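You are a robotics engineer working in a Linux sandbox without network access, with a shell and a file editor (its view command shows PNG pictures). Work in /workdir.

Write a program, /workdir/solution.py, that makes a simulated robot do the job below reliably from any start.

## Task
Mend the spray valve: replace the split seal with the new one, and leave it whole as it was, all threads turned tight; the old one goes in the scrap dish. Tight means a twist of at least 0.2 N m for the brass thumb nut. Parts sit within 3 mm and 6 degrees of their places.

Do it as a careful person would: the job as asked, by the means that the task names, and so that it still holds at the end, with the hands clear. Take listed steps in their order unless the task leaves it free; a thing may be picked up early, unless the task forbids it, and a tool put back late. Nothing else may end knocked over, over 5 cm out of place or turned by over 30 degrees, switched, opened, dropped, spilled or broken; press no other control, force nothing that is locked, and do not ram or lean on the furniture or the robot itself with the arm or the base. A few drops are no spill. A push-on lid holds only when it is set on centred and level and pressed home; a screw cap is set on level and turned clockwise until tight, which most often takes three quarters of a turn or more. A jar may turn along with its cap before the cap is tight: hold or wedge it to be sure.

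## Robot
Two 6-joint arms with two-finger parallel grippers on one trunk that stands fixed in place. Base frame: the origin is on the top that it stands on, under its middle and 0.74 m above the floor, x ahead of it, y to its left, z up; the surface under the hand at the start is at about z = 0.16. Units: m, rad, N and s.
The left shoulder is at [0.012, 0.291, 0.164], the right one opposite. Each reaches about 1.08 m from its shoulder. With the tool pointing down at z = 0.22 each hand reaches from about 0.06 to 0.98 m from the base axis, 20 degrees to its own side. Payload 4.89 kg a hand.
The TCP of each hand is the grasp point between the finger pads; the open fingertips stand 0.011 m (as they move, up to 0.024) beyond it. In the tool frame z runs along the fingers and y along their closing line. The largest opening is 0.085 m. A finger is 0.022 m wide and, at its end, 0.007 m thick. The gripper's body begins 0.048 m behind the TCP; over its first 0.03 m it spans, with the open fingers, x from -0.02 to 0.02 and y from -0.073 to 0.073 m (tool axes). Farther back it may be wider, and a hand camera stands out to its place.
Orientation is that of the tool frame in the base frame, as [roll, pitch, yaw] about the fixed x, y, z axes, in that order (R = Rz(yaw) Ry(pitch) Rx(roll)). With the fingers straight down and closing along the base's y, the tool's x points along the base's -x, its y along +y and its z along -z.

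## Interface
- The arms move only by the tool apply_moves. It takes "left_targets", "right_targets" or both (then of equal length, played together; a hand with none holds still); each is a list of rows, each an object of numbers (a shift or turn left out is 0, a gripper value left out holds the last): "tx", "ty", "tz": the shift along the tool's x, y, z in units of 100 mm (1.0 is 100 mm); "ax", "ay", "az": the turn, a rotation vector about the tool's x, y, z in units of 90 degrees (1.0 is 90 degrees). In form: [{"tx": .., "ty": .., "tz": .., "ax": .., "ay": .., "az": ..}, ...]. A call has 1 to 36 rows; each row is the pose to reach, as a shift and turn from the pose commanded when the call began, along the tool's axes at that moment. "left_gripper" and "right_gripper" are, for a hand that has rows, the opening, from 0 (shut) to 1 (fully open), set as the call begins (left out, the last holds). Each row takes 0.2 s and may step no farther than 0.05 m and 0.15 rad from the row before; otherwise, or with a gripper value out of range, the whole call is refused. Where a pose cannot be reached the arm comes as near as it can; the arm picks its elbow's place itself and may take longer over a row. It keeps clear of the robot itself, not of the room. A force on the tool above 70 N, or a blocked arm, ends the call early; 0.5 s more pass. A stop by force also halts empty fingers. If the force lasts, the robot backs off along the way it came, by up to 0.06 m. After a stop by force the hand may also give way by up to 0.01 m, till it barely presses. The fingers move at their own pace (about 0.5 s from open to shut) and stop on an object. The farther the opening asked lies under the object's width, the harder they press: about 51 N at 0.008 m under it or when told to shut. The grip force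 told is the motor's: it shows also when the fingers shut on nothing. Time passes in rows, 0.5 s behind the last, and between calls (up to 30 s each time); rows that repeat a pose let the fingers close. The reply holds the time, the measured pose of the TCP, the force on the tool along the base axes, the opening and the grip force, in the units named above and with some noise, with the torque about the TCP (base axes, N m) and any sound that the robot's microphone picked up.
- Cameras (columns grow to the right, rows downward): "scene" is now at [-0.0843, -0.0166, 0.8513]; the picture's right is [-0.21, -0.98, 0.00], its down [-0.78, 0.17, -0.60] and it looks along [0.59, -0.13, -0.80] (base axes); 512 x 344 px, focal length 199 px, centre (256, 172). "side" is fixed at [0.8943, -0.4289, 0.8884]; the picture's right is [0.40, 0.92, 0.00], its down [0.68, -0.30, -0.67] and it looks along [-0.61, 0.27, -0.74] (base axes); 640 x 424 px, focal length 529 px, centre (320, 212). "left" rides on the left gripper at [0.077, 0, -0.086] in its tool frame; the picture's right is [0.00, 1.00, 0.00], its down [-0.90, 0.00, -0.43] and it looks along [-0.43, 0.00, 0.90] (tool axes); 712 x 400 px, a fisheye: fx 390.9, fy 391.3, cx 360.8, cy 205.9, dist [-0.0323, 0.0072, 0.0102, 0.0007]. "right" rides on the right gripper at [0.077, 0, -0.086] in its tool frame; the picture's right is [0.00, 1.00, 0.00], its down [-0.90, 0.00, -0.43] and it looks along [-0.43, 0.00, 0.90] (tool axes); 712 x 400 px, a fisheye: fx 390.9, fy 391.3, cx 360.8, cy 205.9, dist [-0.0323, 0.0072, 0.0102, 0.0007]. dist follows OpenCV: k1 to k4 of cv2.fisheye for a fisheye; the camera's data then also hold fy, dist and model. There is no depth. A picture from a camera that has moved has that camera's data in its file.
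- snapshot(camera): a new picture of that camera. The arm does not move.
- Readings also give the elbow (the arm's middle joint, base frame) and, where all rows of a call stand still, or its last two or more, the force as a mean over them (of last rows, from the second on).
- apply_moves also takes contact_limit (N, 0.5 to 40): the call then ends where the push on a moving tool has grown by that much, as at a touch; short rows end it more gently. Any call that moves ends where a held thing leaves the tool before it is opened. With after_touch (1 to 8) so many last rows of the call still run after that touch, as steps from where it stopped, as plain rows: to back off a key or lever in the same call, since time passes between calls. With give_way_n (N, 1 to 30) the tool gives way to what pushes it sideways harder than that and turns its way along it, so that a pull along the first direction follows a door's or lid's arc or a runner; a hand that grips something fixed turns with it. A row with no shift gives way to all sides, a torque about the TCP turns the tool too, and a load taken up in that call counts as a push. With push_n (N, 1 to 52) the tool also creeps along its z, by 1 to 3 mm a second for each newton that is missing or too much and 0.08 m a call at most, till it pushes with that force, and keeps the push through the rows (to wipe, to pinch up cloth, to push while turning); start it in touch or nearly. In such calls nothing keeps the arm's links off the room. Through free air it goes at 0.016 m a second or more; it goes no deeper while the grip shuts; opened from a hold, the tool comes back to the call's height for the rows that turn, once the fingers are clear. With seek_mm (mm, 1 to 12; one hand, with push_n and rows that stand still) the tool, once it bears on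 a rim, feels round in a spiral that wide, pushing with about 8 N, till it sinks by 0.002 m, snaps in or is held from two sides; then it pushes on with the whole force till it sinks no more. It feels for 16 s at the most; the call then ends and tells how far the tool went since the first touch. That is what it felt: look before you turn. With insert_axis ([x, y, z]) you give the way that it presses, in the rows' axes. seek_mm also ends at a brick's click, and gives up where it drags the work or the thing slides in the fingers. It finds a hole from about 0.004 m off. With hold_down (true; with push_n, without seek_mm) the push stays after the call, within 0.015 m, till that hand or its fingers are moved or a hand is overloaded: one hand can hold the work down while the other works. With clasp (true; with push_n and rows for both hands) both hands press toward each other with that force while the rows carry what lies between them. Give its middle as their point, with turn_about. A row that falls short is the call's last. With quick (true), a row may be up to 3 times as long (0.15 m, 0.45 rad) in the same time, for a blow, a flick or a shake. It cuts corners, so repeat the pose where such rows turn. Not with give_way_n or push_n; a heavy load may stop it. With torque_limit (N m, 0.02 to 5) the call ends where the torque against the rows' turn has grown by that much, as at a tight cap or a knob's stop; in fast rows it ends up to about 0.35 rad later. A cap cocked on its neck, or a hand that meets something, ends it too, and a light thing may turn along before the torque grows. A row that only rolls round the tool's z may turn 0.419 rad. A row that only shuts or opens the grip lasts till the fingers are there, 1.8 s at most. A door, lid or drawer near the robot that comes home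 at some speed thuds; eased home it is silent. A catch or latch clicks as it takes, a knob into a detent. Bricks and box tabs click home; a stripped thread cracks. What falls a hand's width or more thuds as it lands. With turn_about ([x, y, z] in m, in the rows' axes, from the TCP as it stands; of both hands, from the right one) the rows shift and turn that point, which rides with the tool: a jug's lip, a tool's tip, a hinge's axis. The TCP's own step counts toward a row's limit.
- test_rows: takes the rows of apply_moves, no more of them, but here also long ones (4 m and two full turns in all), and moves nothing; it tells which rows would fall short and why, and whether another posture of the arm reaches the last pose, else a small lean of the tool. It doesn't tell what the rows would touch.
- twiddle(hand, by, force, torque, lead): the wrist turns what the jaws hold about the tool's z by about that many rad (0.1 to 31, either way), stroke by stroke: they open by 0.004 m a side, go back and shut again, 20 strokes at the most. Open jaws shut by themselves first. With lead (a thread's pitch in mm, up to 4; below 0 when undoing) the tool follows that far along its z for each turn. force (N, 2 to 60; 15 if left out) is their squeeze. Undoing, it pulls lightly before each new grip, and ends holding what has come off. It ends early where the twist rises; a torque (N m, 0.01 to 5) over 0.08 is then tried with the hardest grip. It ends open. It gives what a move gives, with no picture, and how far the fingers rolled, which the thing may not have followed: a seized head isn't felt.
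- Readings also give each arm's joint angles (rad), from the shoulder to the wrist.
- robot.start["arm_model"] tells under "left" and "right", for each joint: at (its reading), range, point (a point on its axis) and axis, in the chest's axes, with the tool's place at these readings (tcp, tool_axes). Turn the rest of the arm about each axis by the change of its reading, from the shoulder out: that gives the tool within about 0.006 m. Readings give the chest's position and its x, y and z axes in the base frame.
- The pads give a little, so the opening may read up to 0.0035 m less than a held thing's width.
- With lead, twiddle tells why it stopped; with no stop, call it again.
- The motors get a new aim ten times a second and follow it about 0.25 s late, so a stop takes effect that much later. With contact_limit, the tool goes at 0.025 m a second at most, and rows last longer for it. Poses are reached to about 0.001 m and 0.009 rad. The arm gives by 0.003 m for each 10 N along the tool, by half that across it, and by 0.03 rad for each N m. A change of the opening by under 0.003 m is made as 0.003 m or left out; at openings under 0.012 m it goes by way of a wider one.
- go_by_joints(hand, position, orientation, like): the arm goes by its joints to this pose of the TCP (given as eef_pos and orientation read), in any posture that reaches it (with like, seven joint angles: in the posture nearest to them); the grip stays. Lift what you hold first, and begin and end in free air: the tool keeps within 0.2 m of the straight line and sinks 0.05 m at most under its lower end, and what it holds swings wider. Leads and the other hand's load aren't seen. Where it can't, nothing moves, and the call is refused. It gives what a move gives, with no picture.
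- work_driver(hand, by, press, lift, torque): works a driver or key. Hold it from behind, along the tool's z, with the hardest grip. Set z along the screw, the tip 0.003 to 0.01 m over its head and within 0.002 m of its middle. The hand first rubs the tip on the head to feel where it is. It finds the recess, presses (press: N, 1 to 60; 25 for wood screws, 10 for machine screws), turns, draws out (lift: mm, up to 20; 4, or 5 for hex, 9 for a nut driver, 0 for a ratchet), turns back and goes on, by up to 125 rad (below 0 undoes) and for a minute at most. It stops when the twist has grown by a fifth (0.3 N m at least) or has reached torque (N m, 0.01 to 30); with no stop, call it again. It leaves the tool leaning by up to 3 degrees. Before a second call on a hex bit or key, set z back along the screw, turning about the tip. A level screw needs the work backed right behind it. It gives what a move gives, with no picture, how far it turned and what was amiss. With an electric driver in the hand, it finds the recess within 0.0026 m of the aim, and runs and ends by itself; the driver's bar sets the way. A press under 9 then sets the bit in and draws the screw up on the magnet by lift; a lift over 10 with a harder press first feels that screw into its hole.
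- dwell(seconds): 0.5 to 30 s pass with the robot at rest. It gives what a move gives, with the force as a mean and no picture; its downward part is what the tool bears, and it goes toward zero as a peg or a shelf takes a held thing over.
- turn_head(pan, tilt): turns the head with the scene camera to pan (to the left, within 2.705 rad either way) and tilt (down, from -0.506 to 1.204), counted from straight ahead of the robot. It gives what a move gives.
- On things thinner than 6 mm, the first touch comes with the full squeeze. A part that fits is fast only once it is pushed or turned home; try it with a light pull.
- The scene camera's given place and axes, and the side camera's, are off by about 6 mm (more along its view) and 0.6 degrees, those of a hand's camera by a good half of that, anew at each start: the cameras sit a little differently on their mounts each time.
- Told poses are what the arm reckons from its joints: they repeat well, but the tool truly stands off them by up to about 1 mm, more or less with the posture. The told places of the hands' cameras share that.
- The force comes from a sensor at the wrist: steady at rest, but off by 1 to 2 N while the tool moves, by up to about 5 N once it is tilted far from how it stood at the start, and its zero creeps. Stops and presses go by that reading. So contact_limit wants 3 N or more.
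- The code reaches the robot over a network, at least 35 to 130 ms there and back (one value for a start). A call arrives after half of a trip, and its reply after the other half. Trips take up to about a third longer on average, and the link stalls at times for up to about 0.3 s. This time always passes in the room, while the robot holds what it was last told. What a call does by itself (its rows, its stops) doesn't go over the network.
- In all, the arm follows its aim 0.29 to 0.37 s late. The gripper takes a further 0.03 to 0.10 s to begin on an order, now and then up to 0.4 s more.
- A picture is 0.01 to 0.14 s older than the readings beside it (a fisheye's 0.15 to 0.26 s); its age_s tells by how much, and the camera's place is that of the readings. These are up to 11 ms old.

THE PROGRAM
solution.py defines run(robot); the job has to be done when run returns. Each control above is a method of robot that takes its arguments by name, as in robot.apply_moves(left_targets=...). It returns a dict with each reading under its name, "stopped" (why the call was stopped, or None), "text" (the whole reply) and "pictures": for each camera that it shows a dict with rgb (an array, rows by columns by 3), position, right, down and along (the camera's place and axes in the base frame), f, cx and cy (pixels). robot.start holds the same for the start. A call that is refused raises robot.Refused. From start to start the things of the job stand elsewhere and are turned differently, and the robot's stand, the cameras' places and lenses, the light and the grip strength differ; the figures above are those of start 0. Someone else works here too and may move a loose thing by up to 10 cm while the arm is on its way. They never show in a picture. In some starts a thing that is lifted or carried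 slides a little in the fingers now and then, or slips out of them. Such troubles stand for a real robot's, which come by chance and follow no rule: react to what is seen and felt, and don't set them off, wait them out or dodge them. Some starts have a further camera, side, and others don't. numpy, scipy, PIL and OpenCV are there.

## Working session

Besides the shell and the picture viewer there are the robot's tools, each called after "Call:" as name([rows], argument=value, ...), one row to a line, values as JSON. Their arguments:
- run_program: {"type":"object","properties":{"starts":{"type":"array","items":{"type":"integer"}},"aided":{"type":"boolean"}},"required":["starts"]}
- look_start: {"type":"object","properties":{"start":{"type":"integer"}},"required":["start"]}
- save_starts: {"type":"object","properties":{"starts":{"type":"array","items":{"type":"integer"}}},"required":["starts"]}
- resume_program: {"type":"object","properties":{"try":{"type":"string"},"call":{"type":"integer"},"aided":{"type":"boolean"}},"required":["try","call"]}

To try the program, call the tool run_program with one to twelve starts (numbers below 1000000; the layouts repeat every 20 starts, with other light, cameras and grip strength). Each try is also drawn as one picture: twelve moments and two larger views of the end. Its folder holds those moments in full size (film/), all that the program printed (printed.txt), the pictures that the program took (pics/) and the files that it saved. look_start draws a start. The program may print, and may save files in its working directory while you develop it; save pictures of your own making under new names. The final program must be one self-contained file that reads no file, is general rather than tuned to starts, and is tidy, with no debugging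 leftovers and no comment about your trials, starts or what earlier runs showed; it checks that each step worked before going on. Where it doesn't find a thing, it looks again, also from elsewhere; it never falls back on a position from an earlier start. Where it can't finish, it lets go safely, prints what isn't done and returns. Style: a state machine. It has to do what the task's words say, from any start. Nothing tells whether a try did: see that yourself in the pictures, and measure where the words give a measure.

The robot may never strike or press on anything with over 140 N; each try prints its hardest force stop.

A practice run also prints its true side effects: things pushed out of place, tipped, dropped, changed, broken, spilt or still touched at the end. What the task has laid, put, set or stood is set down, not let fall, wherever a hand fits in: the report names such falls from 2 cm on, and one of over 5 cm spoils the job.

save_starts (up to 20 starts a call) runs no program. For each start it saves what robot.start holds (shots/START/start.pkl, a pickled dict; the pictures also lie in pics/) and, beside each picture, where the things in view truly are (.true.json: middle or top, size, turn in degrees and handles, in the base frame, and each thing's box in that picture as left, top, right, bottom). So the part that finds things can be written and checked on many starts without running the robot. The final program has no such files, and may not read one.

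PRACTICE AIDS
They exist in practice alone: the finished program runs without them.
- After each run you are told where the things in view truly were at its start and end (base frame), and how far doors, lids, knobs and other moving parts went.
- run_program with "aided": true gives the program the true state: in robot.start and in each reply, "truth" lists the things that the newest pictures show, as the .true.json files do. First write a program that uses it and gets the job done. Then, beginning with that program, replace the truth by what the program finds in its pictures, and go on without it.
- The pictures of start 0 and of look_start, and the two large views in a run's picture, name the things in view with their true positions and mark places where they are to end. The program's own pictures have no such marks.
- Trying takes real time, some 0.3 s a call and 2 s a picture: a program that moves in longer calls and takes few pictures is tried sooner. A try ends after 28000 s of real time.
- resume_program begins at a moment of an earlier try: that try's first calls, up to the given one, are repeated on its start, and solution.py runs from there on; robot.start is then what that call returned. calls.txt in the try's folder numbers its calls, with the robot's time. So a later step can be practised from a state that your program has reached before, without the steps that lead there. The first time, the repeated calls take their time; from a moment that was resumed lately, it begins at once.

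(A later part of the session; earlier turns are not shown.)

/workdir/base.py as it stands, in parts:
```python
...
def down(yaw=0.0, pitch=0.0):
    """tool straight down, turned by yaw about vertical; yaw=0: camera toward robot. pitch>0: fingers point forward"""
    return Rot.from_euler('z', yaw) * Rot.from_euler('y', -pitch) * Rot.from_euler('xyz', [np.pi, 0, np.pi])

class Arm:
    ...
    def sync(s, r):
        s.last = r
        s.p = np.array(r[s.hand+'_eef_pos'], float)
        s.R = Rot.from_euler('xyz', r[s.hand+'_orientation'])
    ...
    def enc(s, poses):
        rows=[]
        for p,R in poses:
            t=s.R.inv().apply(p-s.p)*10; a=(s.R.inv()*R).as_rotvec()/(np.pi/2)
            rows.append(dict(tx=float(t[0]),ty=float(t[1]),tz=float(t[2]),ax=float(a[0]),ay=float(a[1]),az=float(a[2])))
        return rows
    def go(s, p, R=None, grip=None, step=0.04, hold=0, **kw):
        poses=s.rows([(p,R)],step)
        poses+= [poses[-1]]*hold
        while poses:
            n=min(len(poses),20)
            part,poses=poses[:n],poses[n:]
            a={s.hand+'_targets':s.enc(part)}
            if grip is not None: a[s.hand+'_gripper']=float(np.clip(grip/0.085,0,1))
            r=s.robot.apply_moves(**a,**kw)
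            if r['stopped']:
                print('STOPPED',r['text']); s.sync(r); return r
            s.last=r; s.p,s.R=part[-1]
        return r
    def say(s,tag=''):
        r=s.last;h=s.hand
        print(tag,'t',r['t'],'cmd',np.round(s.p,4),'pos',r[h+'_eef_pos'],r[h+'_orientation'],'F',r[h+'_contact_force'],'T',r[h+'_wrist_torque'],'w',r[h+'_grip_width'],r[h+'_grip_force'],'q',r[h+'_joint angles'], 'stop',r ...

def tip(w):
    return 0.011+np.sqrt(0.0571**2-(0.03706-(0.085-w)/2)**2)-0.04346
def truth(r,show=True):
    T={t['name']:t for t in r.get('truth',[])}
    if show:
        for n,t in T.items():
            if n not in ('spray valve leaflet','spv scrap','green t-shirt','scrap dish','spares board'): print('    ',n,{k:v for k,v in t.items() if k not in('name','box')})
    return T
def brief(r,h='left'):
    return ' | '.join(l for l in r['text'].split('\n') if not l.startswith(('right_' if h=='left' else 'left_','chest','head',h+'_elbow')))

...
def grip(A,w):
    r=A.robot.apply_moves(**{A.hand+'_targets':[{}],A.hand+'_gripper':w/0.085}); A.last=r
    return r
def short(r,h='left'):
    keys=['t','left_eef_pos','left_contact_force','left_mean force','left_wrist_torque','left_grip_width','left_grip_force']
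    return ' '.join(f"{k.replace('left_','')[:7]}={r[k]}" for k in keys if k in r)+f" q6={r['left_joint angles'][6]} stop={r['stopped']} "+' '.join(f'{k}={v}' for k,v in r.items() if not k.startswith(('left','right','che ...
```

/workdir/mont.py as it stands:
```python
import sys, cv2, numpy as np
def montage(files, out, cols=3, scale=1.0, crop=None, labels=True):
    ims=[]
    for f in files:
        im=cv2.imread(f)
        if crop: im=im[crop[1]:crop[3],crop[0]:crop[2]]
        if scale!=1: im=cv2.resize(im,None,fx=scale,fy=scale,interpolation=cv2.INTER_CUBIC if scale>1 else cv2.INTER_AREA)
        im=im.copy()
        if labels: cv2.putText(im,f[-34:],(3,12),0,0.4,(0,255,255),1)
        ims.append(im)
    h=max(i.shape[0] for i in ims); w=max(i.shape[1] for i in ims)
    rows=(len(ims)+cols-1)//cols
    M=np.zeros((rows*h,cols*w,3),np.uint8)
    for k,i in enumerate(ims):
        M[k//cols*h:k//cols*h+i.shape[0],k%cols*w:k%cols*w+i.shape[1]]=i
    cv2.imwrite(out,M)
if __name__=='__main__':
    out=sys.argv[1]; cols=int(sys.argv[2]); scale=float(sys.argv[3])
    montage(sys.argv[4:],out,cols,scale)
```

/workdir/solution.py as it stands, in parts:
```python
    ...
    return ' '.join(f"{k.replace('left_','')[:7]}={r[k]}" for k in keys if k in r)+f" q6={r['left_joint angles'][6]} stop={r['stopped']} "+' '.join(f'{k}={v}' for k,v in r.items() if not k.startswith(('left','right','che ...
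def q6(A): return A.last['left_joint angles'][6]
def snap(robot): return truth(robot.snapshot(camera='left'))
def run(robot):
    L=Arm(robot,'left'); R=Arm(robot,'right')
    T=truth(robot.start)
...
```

View /workdir/v/a.png

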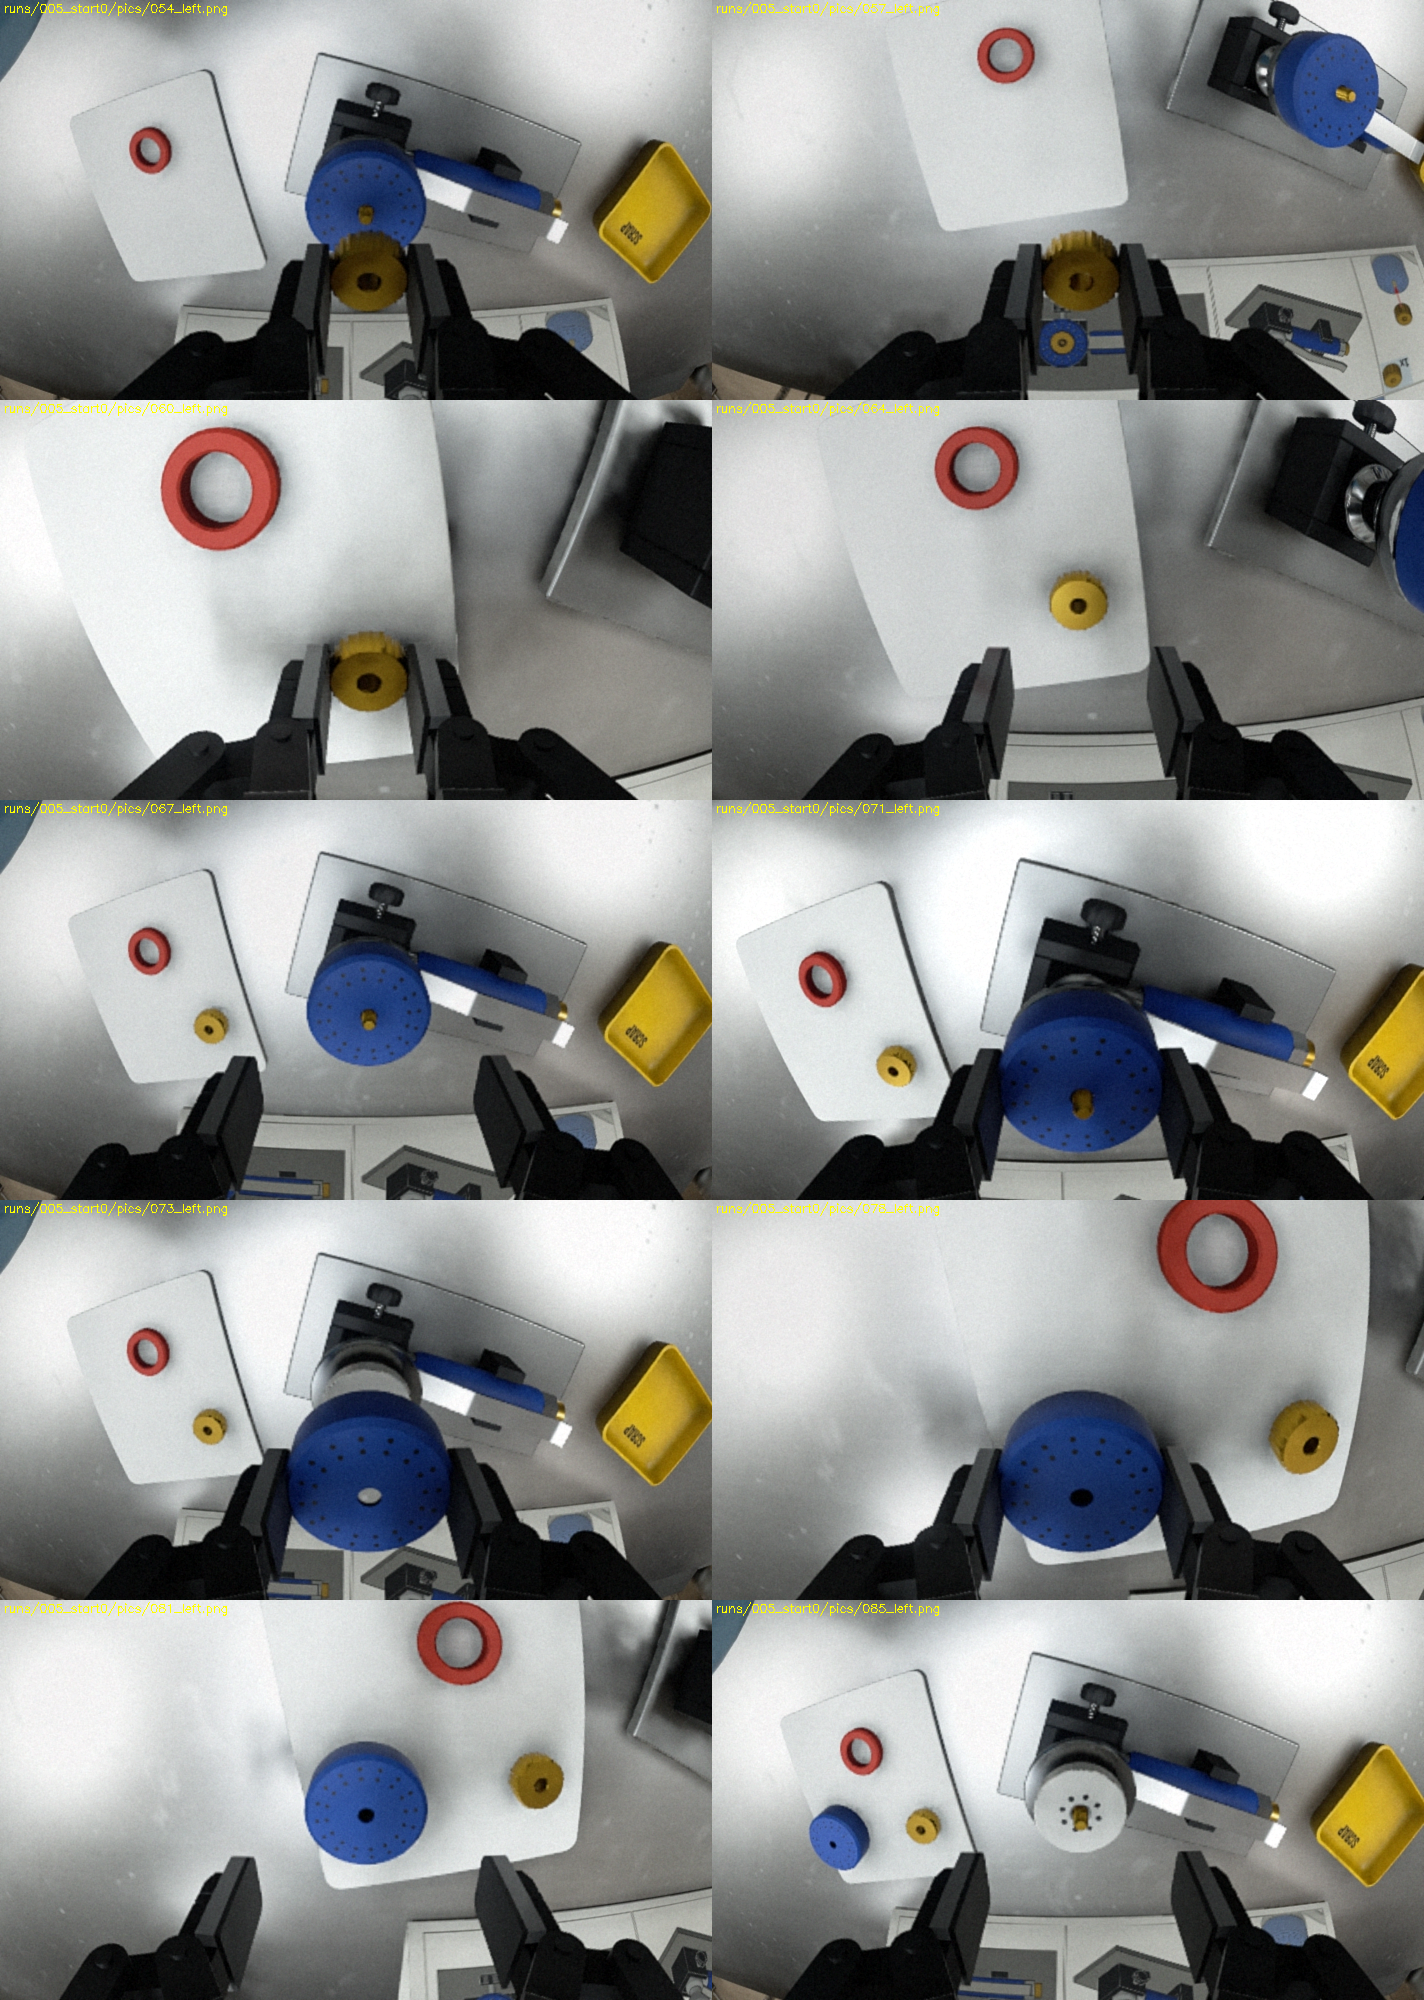

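```bash
cd /workdir; python3 - <<'E'
s=open('base.py').read()
s=s.replace("print('STOPPED',r['text']); s.sync(r)","s.sync(r)")
s=s.replace("""print('    ',n,{k:v for k,v in t.items() if k not in('name','box')})""","""out.append(f"{n[:12]} {t.get('centre')} y{t.get('yaw')} t{t.get('tilt')}"+(f" {t.get('size')} {t.get('foot_top_z')}" if show==2 else ''))
        print('    ','; '.join(out))""").replace("    if show:\n","    if show:\n        out=[]\n")
s=s.replace("""stop={r['stopped']} "+""","""stop={str(r['stopped'])[:70]} "+""")
s+='''
def q6(A): return A.last['left_joint angles'][6]
def snap(robot,show=1): return truth(robot.snapshot(camera='left'),show)
'''
open('base.py','w').write(s)
E
cat > body.py <<'E'
def run(robot):
    L=Arm(robot,'left'); R=Arm(robot,'right')
    x,y=0.2709,-0.1151
    L.go([x,y,0.101+tip(0.037)],down(),grip=0.055,hold=1); snap(robot)
    print('grip',short(grip(L,0.034))); snap(robot)
    print('lift',short(L.go([x,y,0.17],step=0.01))); snap(robot,2)
    p=[0.265,-0.22]
    L.go([*p,0.17]); snap(robot); L.go([*p,0.05])
    print('set',short(L.go([*p,0.02],contact_limit=4)))
    snap(robot)
    grip(L,0.055); L.go([*p,0.09]); snap(robot)
    L.go([*p,0.17],grip=0.055); L.go([x,y,0.17]); snap(robot)
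    L.go([x+0.06,y,0.15]); snap(robot)
    L.go([x,y,0.15]); L.go([x,y,0.125])
    print('touch',short(L.go([x,y,0.10],contact_limit=4,grip=0.045))); snap(robot)
    L.go([x,y,L.p[2]+0.002])
    print('grip',short(grip(L,0.031))); snap(robot)
    print('lift',short(L.go([x,y,0.17],step=0.01))); snap(robot,2)
    p=[0.326,0.146]
    L.go([*p,0.17]); snap(robot); L.go([*p,0.05])
    print('set',short(L.go([*p,0.02],contact_limit=4))); snap(robot)
    grip(L,0.045); L.go([*p,0.09]); snap(robot)
    L.go([*p,0.17]); L.go([x,y,0.17]); snap(robot); L.go([x,y,0.13]); snap(robot)
    L.go([x,y,0.17])
E
cat base.py body.py > solution.py
```

```text
(no output)
```

Call:
resume_program(try="005_start0", call=69, aided=true)

```text
start 0: the program ran to its end; ended at 147 s after 42 calls; force stops 0; side effects: none; picture: runs/006_start0/film.png
truly, at the start (base frame, m): clamped spray valve middle [0.287, -0.062, 0.059], turned -106.0 degrees; new seal middle [0.27, -0.272, 0.013], turned 149.0 degrees; spray face middle [0.271, -0.115, 0.1], turned -106.0 degrees; brass thumb nut middle [0.271, -0.115, 0.117], turned -106.0 degrees; spv scrap top [0.326, 0.146, 0.004], turned -123.0 degrees; spray valve leaflet middle [0.519, -0.076, 0.133], turned -90.0 degrees; scrap dish middle [0.326, 0.146, 0.013], turned -123.0 degrees
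truly, at the end (base frame, m): clamped spray valve middle [0.286, -0.062, 0.059], turned -106.0 degrees; new seal middle [0.27, -0.272, 0.013], turned 149.0 degrees; diffuser middle [0.266, -0.219, 0.013], turned -119.0 degrees; spray face middle [0.34, -0.31, 0.018], turned -106.0 degrees; brass thumb nut middle [0.33, -0.23, 0.014], turned 95.0 degrees; split seal middle [0.271, -0.115, 0.095], turned -106.0 degrees; spv scrap top [0.326, 0.146, 0.004], turned -123.0 degrees; spray valve leaflet middle [0.519, -0.076, 0.133], turned -90.0 degrees; spares board middle [0.306, -0.274, 0.004], turned -81.0 degrees; scrap dish middle [0.326, 0.146, 0.013], turned -123.0 degrees
3, -0.23, -0.03] wrist_t=[0.05, 0.1, 0.01] grip_wi=0.0307 grip_fo=0.0 q6=0.958 stop=None 
     clamped spra [0.286, -0.062, 0.059] y-106.0 t0; new seal [0.27, -0.272, 0.013] y149.0 t0; diffuser [0.266, -0.219, 0.013] y-119.0 t0; spray face [0.34, -0.31, 0.018] y-106.0 t0; brass thumb  [0.33, -0.23, 0.014] y95.0 t0; split seal [0.271, -0.115, 0.095] y-106.0 t0
lift t=132.8 eef_pos=[0.2715, -0.1157, 0.2801] contact=[0.1, -0.2, -0.2] wrist_t=[0.05, 0.04, -0.02] grip_wi=0.0307 grip_fo=0.1 q6=0.958 stop=None 
     clamped spra [0.286, -0.062, 0.059] y-106.0 t0 [0.2, 0.1, 0.118] [0.0, 0.119]; new seal [0.27, -0.272, 0.013] y149.0 t0 [0.035, 0.033, 0.009] [0.008, 0.017]; diffuser [0.266, -0.219, 0.013] y-119.0 t0 [0.039, 0.037, 0.009] [0.008, 0.017]; spray face [0.34, -0.31, 0.018] y-106.0 t0 [0.052, 0.052, 0.02] [0.008, 0.029]; brass thumb  [0.33, -0.23, 0.014] y95.0 t0 [0.026, 0.025, 0.012] [0.008, 0.02]; split seal [0.271, -0.115, 0.095] y-106.0 t0 [0.035, 0.033, 0.009] [0.09, 0.099]
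     clamped spra [0.286, -0.062, 0.059] y-106.0 t0; new seal [0.27, -0.272, 0.013] y149.0 t0; diffuser [0.266, -0.219, 0.013] y-119.0 t0; spray face [0.34, -0.31, 0.018] y-106.0 t0; brass thumb  [0.33, -0.23, 0.014] y95.0 t0; split seal [0.271, -0.115, 0.095] y-106.0 t0
set t=138.2 eef_pos=[0.3259, 0.1459, 0.1303] contact=[0.0, -0.1, 0.4] wrist_t=[0.04, -0.01, 0.01] grip_wi=0.0307 grip_fo=0.2 q6=0.443 stop=None 
     clamped spra [0.286, -0.062, 0.059] y-106.0 t0; new seal [0.27, -0.272, 0.013] y149.0 t0; diffuser [0.266, -0.219, 0.013] y-119.0 t0; spray face [0.34, -0.31, 0.018] y-106.0 t0; brass thumb  [0.33, -0.23, 0.014] y95.0 t0; split seal [0.271, -0.115, 0.095] y-106.0 t0
     clamped spra [0.286, -0.062, 0.059] y-106.0 t0; new seal [0.27, -0.272, 0.013] y149.0 t0; diffuser [0.266, -0.219, 0.013] y-119.0 t0; spray face [0.34, -0.31, 0.018] y-106.0 t0; brass thumb  [0.33, -0.23, 0.014] y95.0 t0; split seal [0.271, -0.115, 0.095] y-106.0 t0
     clamped spra [0.286, -0.062, 0.059] y-106.0 t0; new seal [0.27, -0.272, 0.013] y149.0 t0; diffuser [0.266, -0.219, 0.013] y-119.0 t0; spray face [0.34, -0.31, 0.018] y-106.0 t0; brass thumb  [0.33, -0.23, 0.014] y95.0 t0; split seal [0.271, -0.115, 0.095] y-106.0 t0
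     clamped spra [0.286, -0.062, 0.059] y-106.0 t0; new seal [0.27, -0.272, 0.013] y149.0 t0; diffuser [0.266, -0.219, 0.013] y-119.0 t0; spray face [0.34, -0.31, 0.018] y-106.0 t0; brass thumb  [0.33, -0.23, 0.014] y95.0 t0; split seal [0.271, -0.115, 0.095] y-106.0 t0
```

```bash
cd /workdir; grep -v "clamped" runs/006_start0/printed.txt | cut -c1-260; cat runs/006_start0/calls.txt | tail -45 | tr '\n' ';';  python3 mont.py v/a.png 2 1 $(ls runs/006_start0/pics/*left.png | tail -15 | head -10)
```

```text
grip t=113.4 eef_pos=[0.2709, -0.1156, 0.1242] contact=[0.2, -0.3, 0.4] mean fo=[0.3, -0.13, 0.53] wrist_t=[0.04, 0.03, 0.02] grip_wi=0.0372 grip_fo=19.4 q6=0.96 stop=None 
lift t=115.2 eef_pos=[0.2709, -0.1152, 0.1703] contact=[0.0, -0.2, -0.2] wrist_t=[0.04, 0.02, 0.0] grip_wi=0.0372 grip_fo=19.6 q6=0.958 stop=None 
set t=118.5 eef_pos=[0.2652, -0.2197, 0.1526] contact=[0.3, 0.1, 0.4] wrist_t=[-0.01, 0.02, 0.01] grip_wi=0.0372 grip_fo=19.4 q6=1.058 stop=None 
touch t=128.5 eef_pos=[0.2715, -0.1155, 0.2092] contact=[0.2, -0.2, 0.8] wrist_t=[0.04, 0.04, 0.01] grip_wi=0.0444 grip_fo=0.0 q6=0.958 stop=None 
grip t=130.6 eef_pos=[0.2712, -0.1157, 0.2115] contact=[0.6, -0.2, -0.1] mean fo=[0.53, -0.23, -0.03] wrist_t=[0.05, 0.1, 0.01] grip_wi=0.0307 grip_fo=0.0 q6=0.958 stop=None 
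lift t=132.8 eef_pos=[0.2715, -0.1157, 0.2801] contact=[0.1, -0.2, -0.2] wrist_t=[0.05, 0.04, -0.02] grip_wi=0.0307 grip_fo=0.1 q6=0.958 stop=None 
set t=138.2 eef_pos=[0.3259, 0.1459, 0.1303] contact=[0.0, -0.1, 0.4] wrist_t=[0.04, -0.01, 0.01] grip_wi=0.0307 grip_fo=0.2 q6=0.443 stop=None 
67 110.4 s apply_moves;68 110.5 s snapshot;69 110.5 s snapshot;70 111.9 s apply_moves;71 111.9 s snapshot;72 113.4 s apply_moves;73 113.5 s snapshot;74 115.2 s apply_moves;75 115.3 s snapshot;76 116.6 s apply_moves;77 116.7 s snapshot;78 117.6 s apply_moves;79 118.5 s apply_moves;80 118.7 s snapshot;81 119.8 s apply_moves;82 120.9 s apply_moves;83 121.0 s snapshot;84 122.3 s apply_moves;85 123.6 s apply_moves;86 123.6 s snapshot;87 124.8 s apply_moves;88 124.8 s snapshot;89 125.9 s apply_moves;90 126.8 s apply_moves;91 128.5 s apply_moves;92 128.6 s snapshot;93 129.5 s apply_moves;94 130.6 s apply_moves;95 130.7 s snapshot;96 132.8 s apply_moves;97 132.9 s snapshot;98 135.0 s apply_moves;99 135.1 s snapshot;100 136.4 s apply_moves;101 138.2 s apply_moves;102 138.3 s snapshot;103 139.4 s apply_moves;104 140.5 s apply_moves;105 140.6 s snapshot;106 141.9 s apply_moves;107 144.1 s apply_moves;108 144.2 s snapshot;109 145.3 s apply_moves;110 145.4 s snapshot;111 146.5 s apply_moves;
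```

View /workdir/v/a.png

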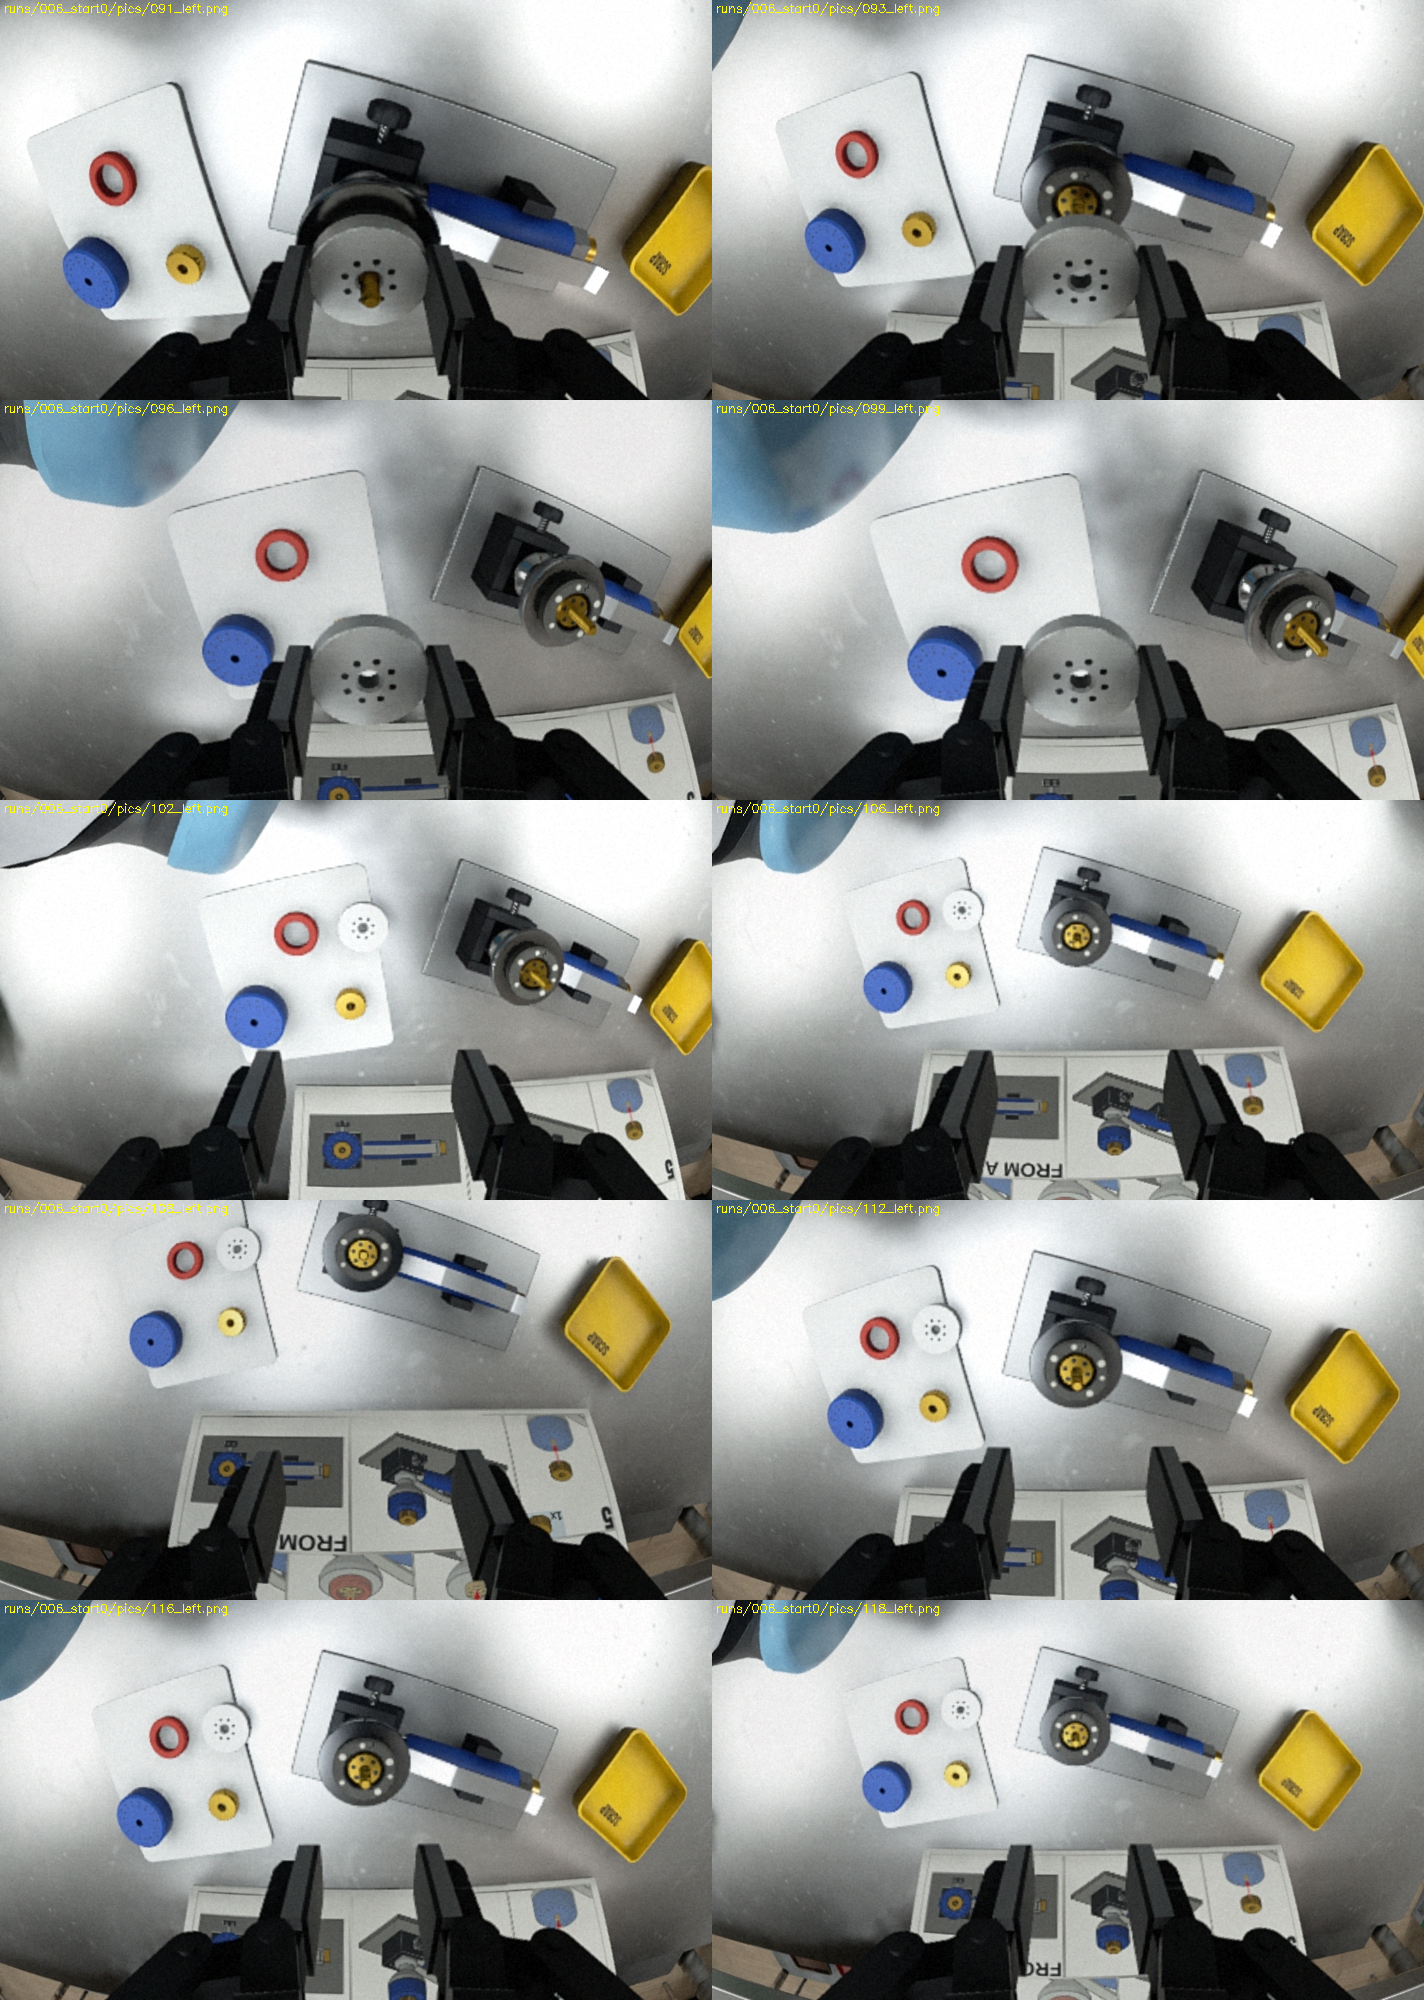

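```bash
cd /workdir; python3 - <<'E'
s=open('base.py').read()
s=s.replace("            s.last=r; s.p,s.R=part[-1]\n","""            s.last=r; s.p,s.R=part[-1]
            if np.linalg.norm(s.p-r[s.hand+'_eef_pos'])>0.004:
                print('SHORT',s.p,brief(r,s.hand)); s.sync(r); return r
""")
open('base.py','w').write(s)
E
cat > body.py <<'E'
def run(robot):
    L=Arm(robot,'left'); R=Arm(robot,'right')
    x,y=0.2709,-0.1151
    L.go([x,y,0.101+tip(0.037)],down(),grip=0.055,hold=1)
    print('grip',short(grip(L,0.034)))
    print('lift',short(L.go([x,y,0.17],step=0.01)))
    p=[0.265,-0.22]
    L.go([*p,0.17])
    t=robot.test_rows(left_targets=L.enc([(np.array([*p,0.03]),L.R)])); print(t)
    r=L.go([*p,0.05]); print(r.keys())
    L.go([*p,0.17])
    R.go([0.45,-0.6,0.36]); R.say()
    R.go([0.2,-0.8,0.36],down(-1.2)); R.say()
    robot.snapshot(camera='scene')
    t=robot.test_rows(left_targets=L.enc([(np.array([*p,0.03]),L.R)])); print(t['text'])
    L.go([*p,0.05])
    print('set',short(L.go([*p,0.02],contact_limit=4)))
    snap(robot)
    grip(L,0.055); L.go([*p,0.09]); snap(robot)
    L.go([*p,0.17],grip=0.055); L.go([x,y,0.17]); snap(robot)
    L.go([x+0.06,y,0.15]); snap(robot)
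    L.go([x,y,0.15]); L.go([x,y,0.125])
    print('touch',short(L.go([x,y,0.10],contact_limit=4,grip=0.045))); snap(robot)
    L.go([x,y,L.p[2]+0.002])
    print('grip',short(grip(L,0.031))); snap(robot)
    print('lift',short(L.go([x,y,0.17],step=0.01))); snap(robot,2)
    p=[0.326,0.146]
    L.go([*p,0.17]); snap(robot); L.go([*p,0.05])
    print('set',short(L.go([*p,0.02],contact_limit=4))); snap(robot)
    grip(L,0.045); L.go([*p,0.09]); snap(robot)
    L.go([*p,0.17]); L.go([x,y,0.17]); snap(robot); L.go([x,y,0.13]); snap(robot)
    L.go([x,y,0.17])
E
cat base.py body.py > solution.py
```

```text
(no output)
```

Call:
resume_program(try="005_start0", call=69, aided=true)

```text
start 0: the program ran to its end; ended at 154 s after 45 calls; force stops 0; side effects: none; picture: runs/007_start0/film.png
truly, at the start (base frame, m): clamped spray valve middle [0.287, -0.062, 0.059], turned -106.0 degrees; new seal middle [0.27, -0.272, 0.013], turned 149.0 degrees; spray face middle [0.271, -0.115, 0.1], turned -106.0 degrees; brass thumb nut middle [0.271, -0.115, 0.117], turned -106.0 degrees; spv scrap top [0.326, 0.146, 0.004], turned -123.0 degrees; spray valve leaflet middle [0.519, -0.076, 0.133], turned -90.0 degrees; scrap dish middle [0.326, 0.146, 0.013], turned -123.0 degrees
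truly, at the end (base frame, m): clamped spray valve middle [0.286, -0.062, 0.059], turned -106.0 degrees; new seal middle [0.27, -0.273, 0.013], turned 149.0 degrees; diffuser middle [0.265, -0.22, 0.013], turned -107.0 degrees; spray face middle [0.34, -0.31, 0.018], turned -106.0 degrees; brass thumb nut middle [0.33, -0.23, 0.014], turned 95.0 degrees; split seal middle [0.271, -0.115, 0.095], turned -105.0 degrees; spv scrap top [0.325, 0.146, 0.004], turned -123.0 degrees; spares board middle [0.306, -0.274, 0.004], turned -81.0 degrees; spray valve leaflet middle [0.519, -0.076, 0.133], turned -90.0 degrees; scrap dish middle [0.325, 0.146, 0.013], turned -123.0 degrees; green t-shirt middle [0.342, -0.828, 0.044], its own corners (two of the hem, then the upper outer ends) [[0.247, -0.837, 0.005], [0.352, -0.808, 0.002], [0.261, -0.957, 0.012], [0.272, -0.768, 0.001]], the middle of its top edge [0.453, -0.86, 0.005], 12% lying open
, 0.059] y-106.0 t0; new seal [0.27, -0.273, 0.013] y149.0 t0; diffuser [0.265, -0.22, 0.013] y-107.0 t0; spray face [0.34, -0.31, 0.018] y-106.0 t0; brass thumb  [0.33, -0.23, 0.014] y95.0 t0; split seal [0.271, -0.114, 0.095] y-107.0 t0
lift t=139.9 eef_pos=[0.2708, -0.114, 0.1697] contact=[0.4, -0.2, -0.3] wrist_t=[0.05, 0.06, -0.04] grip_wi=0.0288 grip_fo=0.1 q6=0.958 stop=stopped in row 6 (left hand): the held thing left the tool; the comman 
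     clamped spra [0.286, -0.062, 0.059] y-106.0 t0 [0.2, 0.1, 0.118] [0.0, 0.119]; new seal [0.27, -0.273, 0.013] y149.0 t0 [0.035, 0.033, 0.009] [0.008, 0.017]; diffuser [0.265, -0.22, 0.013] y-107.0 t0 [0.039, 0.037, 0.009] [0.008, 0.017]; spray face [0.34, -0.31, 0.018] y-106.0 t0 [0.052, 0.052, 0.02] [0.008, 0.029]; brass thumb  [0.33, -0.23, 0.014] y95.0 t0 [0.026, 0.025, 0.012] [0.008, 0.02]; split seal [0.271, -0.115, 0.095] y-105.0 t0 [0.035, 0.033, 0.009] [0.09, 0.099]
     clamped spra [0.286, -0.062, 0.059] y-106.0 t0; new seal [0.27, -0.273, 0.013] y149.0 t0; diffuser [0.265, -0.22, 0.013] y-107.0 t0; spray face [0.34, -0.31, 0.018] y-106.0 t0; brass thumb  [0.33, -0.23, 0.014] y95.0 t0; split seal [0.271, -0.115, 0.095] y-105.0 t0
set t=145.4 eef_pos=[0.3262, 0.1458, 0.0275] contact=[0.5, -0.1, 1.8] wrist_t=[0.0, 0.02, 0.01] grip_wi=0.0317 grip_fo=0.7 q6=0.442 stop=stopped in row 1 (left hand): the force on the tool changed by as much 
     clamped spra [0.286, -0.062, 0.059] y-106.0 t0; new seal [0.27, -0.273, 0.013] y149.0 t0; diffuser [0.265, -0.22, 0.013] y-107.0 t0; spray face [0.34, -0.31, 0.018] y-106.0 t0; brass thumb  [0.33, -0.23, 0.014] y95.0 t0; split seal [0.271, -0.115, 0.095] y-105.0 t0
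     clamped spra [0.286, -0.062, 0.059] y-106.0 t0; new seal [0.27, -0.273, 0.013] y149.0 t0; diffuser [0.265, -0.22, 0.013] y-107.0 t0; spray face [0.34, -0.31, 0.018] y-106.0 t0; brass thumb  [0.33, -0.23, 0.014] y95.0 t0; split seal [0.271, -0.115, 0.095] y-105.0 t0
     clamped spra [0.286, -0.062, 0.059] y-106.0 t0; new seal [0.27, -0.273, 0.013] y149.0 t0; diffuser [0.265, -0.22, 0.013] y-107.0 t0; spray face [0.34, -0.31, 0.018] y-106.0 t0; brass thumb  [0.33, -0.23, 0.014] y95.0 t0; split seal [0.271, -0.115, 0.095] y-105.0 t0
     clamped spra [0.286, -0.062, 0.059] y-106.0 t0; new seal [0.27, -0.273, 0.013] y149.0 t0; diffuser [0.265, -0.22, 0.013] y-107.0 t0; spray face [0.34, -0.31, 0.018] y-106.0 t0; brass thumb  [0.33, -0.23, 0.014] y95.0 t0; split seal [0.271, -0.115, 0.095] y-105.0 t0
```

```bash
cd /workdir; grep -v "clamped" runs/007_start0/printed.txt | cut -c1-1200; tail -1 runs/007_start0/calls.txt; python3 mont.py v/a.png 2 1 $(ls runs/007_start0/pics/*left.png | tail -12 | sed -n '2p;4p;5p;6p;7p;10p;11p;12p')
```

```text
grip t=113.3 eef_pos=[0.2704, -0.1155, 0.1242] contact=[0.1, -0.1, 0.3] mean fo=[0.22, -0.17, 0.5] wrist_t=[0.05, 0.02, 0.0] grip_wi=0.0377 grip_fo=20.0 q6=0.96 stop=None 
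lift t=115.0 eef_pos=[0.271, -0.1151, 0.1703] contact=[0.2, -0.2, -0.4] wrist_t=[0.07, 0.04, -0.01] grip_wi=0.0377 grip_fo=19.5 q6=0.958 stop=None 
SHORT [ 0.265 -0.22   0.05 ] t: 117.3 | left_eef_pos: [0.2652, -0.22, 0.1522] | left_orientation: [3.135, -0.004, 3.14] | left_contact_force: [0.3, 0.1, 0.1] | left_wrist_torque: [0.01, 0.04, 0.01] | left_grip_width: 0.0377 | left_grip_force: 19.3 | left_joint angles: [1.059, 0.48, 0.0, 1.471, 1.944, 1.571, 1.058] | left hand out of reach, approached as far as the arm can: row 1 (row 1: the arm would meet the other arm; short by 0.023 m and 0.0 rad) | left joints allow a turn about the tool's z of: [4.014, 0.0]
dict_keys(['stopped', 'text', 't', 'left_eef_pos', 'left_orientation', 'left_contact_force', 'left_wrist_torque', 'left_grip_width', 'left_grip_force', 'left_joint angles', 'left_elbow', 'left hand out of reach, approached as far as the arm can', 'right_eef_pos', 'right_orientation', 'right_contact_force', 'right_wrist_torque', 'right_grip_width', 'right_grip_force', 'right_joint angles', 'right_elbow', "left joints allow a turn about the tool's z of", 'chest position', 'chest axes', 'head pan, tilt', 'truth', 'pictures'])
 t 119.8 cmd [ 0.45 -0.6   0.36] pos [0.4497, -0.6001, 0.3593] [3.14, 0.003, 3.141] F [-0.8, -0.1, -0.6] T [0.02, -0.12, 0.0] w 0.0852 0.0 q [-0.752, -0.199, 0.0, 1.717, 1.518, 1.566, -0.752] stop None
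 t 122.8 cmd [ 0.2  -0.8   0.36] pos [0.1998, -0.8008, 0.3595] [3.136, -0.002, 1.939] F [-0.3, -0.6, -0.9] T [0.11, -0.04, 0.01] w 0.0852 0.1 q [-1.559, -0.257, 0.0, 1.759, 1.499, 1.567, -0.356] stop None
every row is in reach
set t=126.1 eef_pos=[0.2654, -0.2203, 0.0329] contact=[0.0, 0.3, 0.8] wrist_t=[-0.02, 0.03, 0.03] grip_wi=0.0372 grip_fo=19.5 q6=1.058 stop=stopped in row 1 (left hand): the force on the tool changed by as much 
touch t=135.8 eef_pos=[0.2702, -0.116, 0.1119] contact=[0.4, 0.2, 1.9] wrist_t=[-0.01, 0.07, 0.01] grip_wi=0.0456 grip_fo=0.5 q6=0.96 stop=stopped in row 1 (left hand): the force on the tool changed by as much 
grip t=138.0 eef_pos=[0.2715, -0.1143, 0.1141] contact=[0.1, -0.1, 0.2] mean fo=[0.0, 0.06, 0.13] wrist_t=[-0.02, 0.06, 0.01] grip_wi=0.0331 grip_fo=7.7 q6=0.956 stop=None 
lift t=139.9 eef_pos=[0.2708, -0.114, 0.1697] contact=[0.4, -0.2, -0.3] wrist_t=[0.05, 0.06, -0.04] grip_wi=0.0288 grip_fo=0.1 q6=0.958 stop=stopped in row 6 (left hand): the held thing left the tool; the comman 
set t=145.4 eef_pos=[0.3262, 0.1458, 0.0275] contact=[0.5, -0.1, 1.8] wrist_t=[0.0, 0.02, 0.01] grip_wi=0.0317 grip_fo=0.7 q6=0.442 stop=stopped in row 1 (left hand): the force on the tool changed by as much 
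114 153.7 s apply_moves
```

View /workdir/v/a.png

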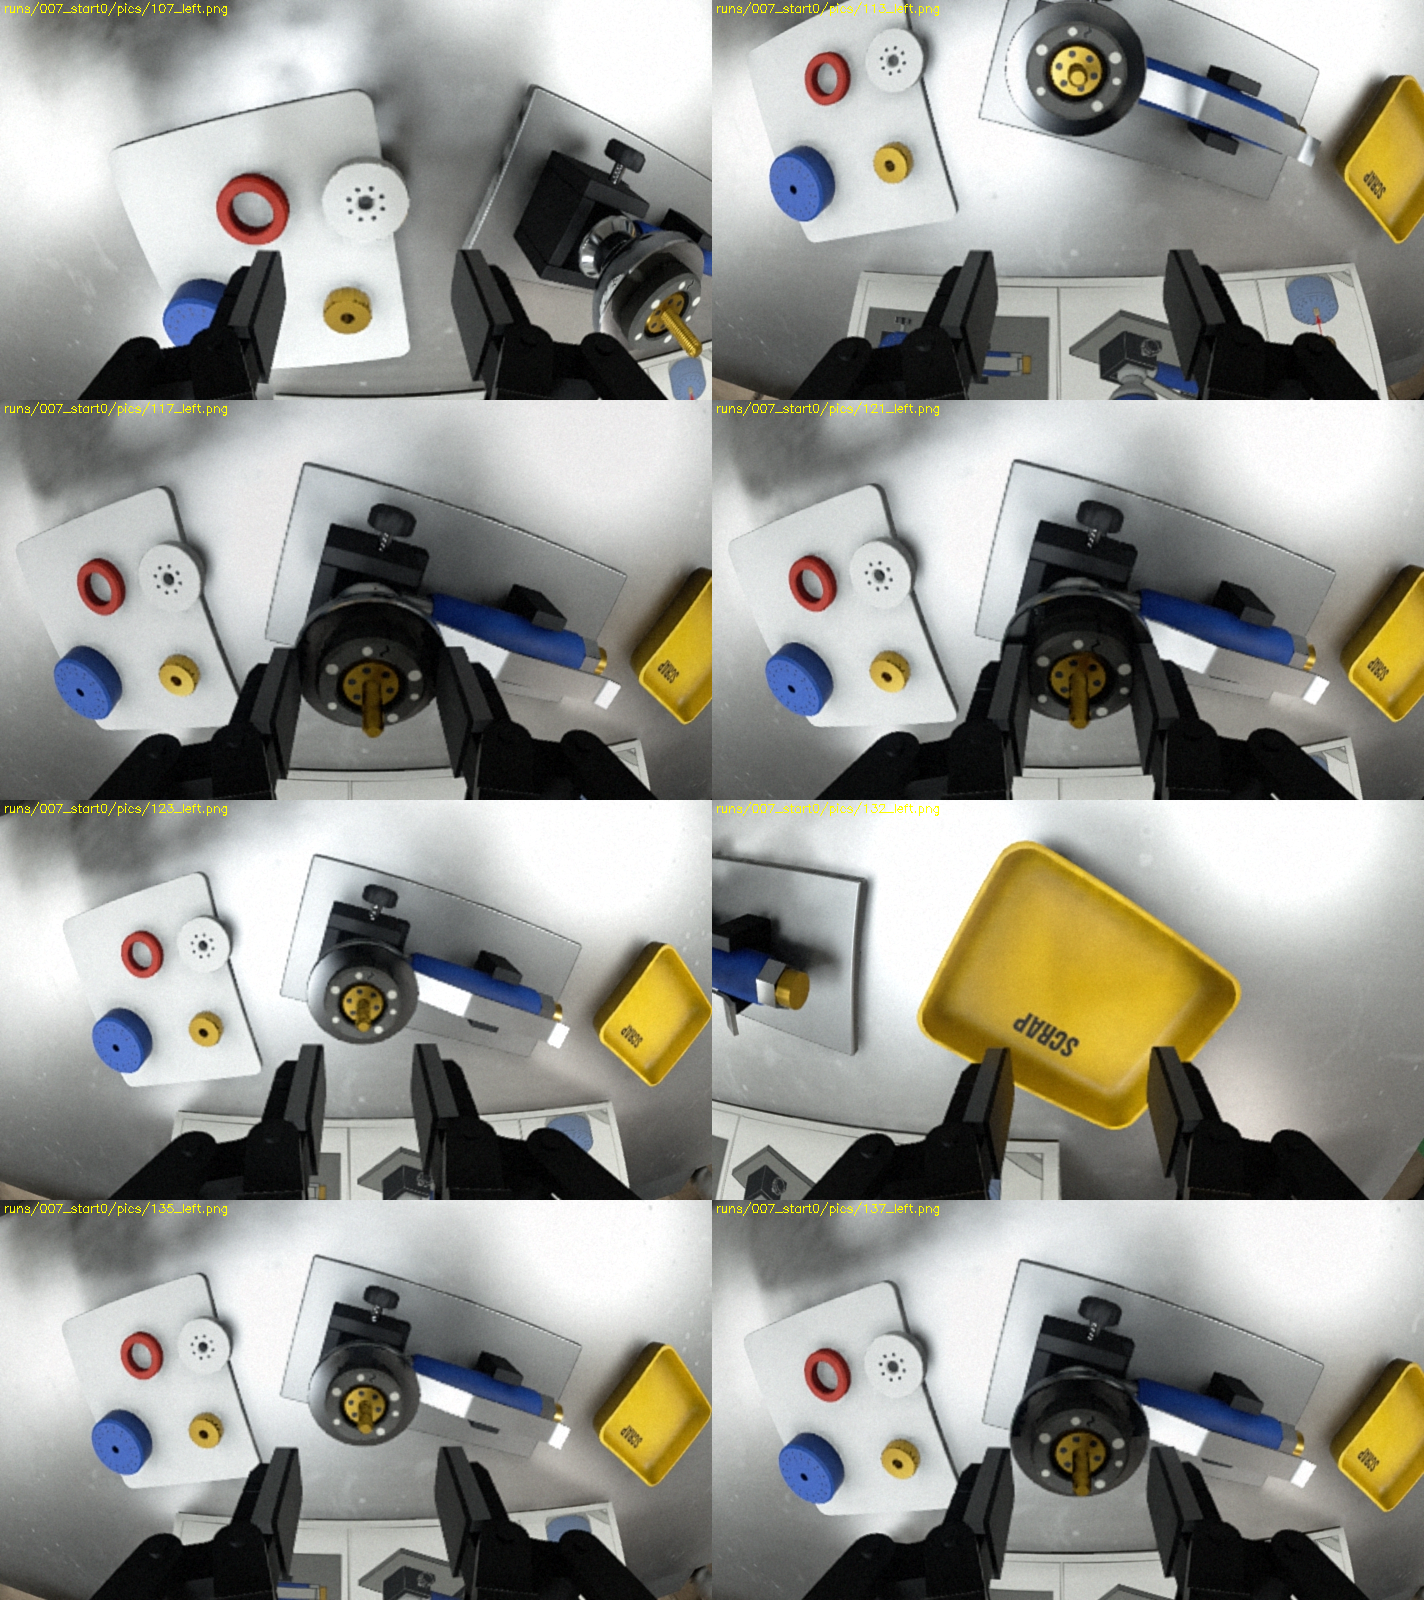

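```bash
cd /workdir; cat > body.py <<'E'
def run(robot):
    L=Arm(robot,'left'); R=Arm(robot,'right')
    x,y=0.2709,-0.1151
    R.go([0.45,-0.6,0.36]);R.go([0.2,-0.8,0.36],down(-1.2))
    L.go([x,y,0.101+tip(0.037)],down(),grip=0.055,hold=1)
    grip(L,0.034)
    L.go([x,y,0.17],step=0.01)
    p=[0.345,-0.268]
    p=[0.25,-0.32]
    L.go([*p,0.17]);L.go([*p,0.05])
    print('set',short(L.go([*p,0.02],contact_limit=4)))
    grip(L,0.05); L.go([*p,0.17]); L.go([x,y,0.17]); L.go([x,y,0.0915+tip(0.03)],hold=2)
    print('grip',short(grip(L,0.030)))
    print('grip',short(grip(L,0.027))); snap(robot)
    print('grip',short(grip(L,0.024))); snap(robot)
    for k in range(8):
        print('lift',short(L.go(L.p+[0,0,0.001],hold=2)))
    snap(robot)
    print('lift',short(L.go([x,y,0.17],step=0.01))); snap(robot,2)
    p=[0.326,0.146]
    L.go([*p,0.17]); snap(robot); L.go([*p,0.05])
    print('set',short(L.go([*p,0.02],contact_limit=4))); snap(robot)
    grip(L,0.045); L.go([*p,0.09]); snap(robot)
    L.go([*p,0.17]); L.go([x,y,0.17]); snap(robot); L.go([x,y,0.13]); snap(robot)
    L.go([x,y,0.17])
    p=[0.27,-0.272]
    L.go([*p,0.17],down(1.57)); L.go([*p,0.0095+tip(0.03)],hold=2); snap(robot)
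    print('grip',short(grip(L,0.030))); snap(robot)
    print('grip',short(grip(L,0.027))); snap(robot)
    L.go([*p,0.17],step=0.02); L.go([x,y,0.17],down()); snap(robot); L.go([x,y,0.13])
    print('set',short(L.go([x,y,0.11],contact_limit=4))); snap(robot)
    for k in range(4):
        print('push',short(L.go(L.p-[0,0,0.001],hold=2)))
    snap(robot)
    grip(L,0.045); L.go([x,y,0.15]); snap(robot)
E
cat base.py body.py > solution.py
```

```text
(no output)
```

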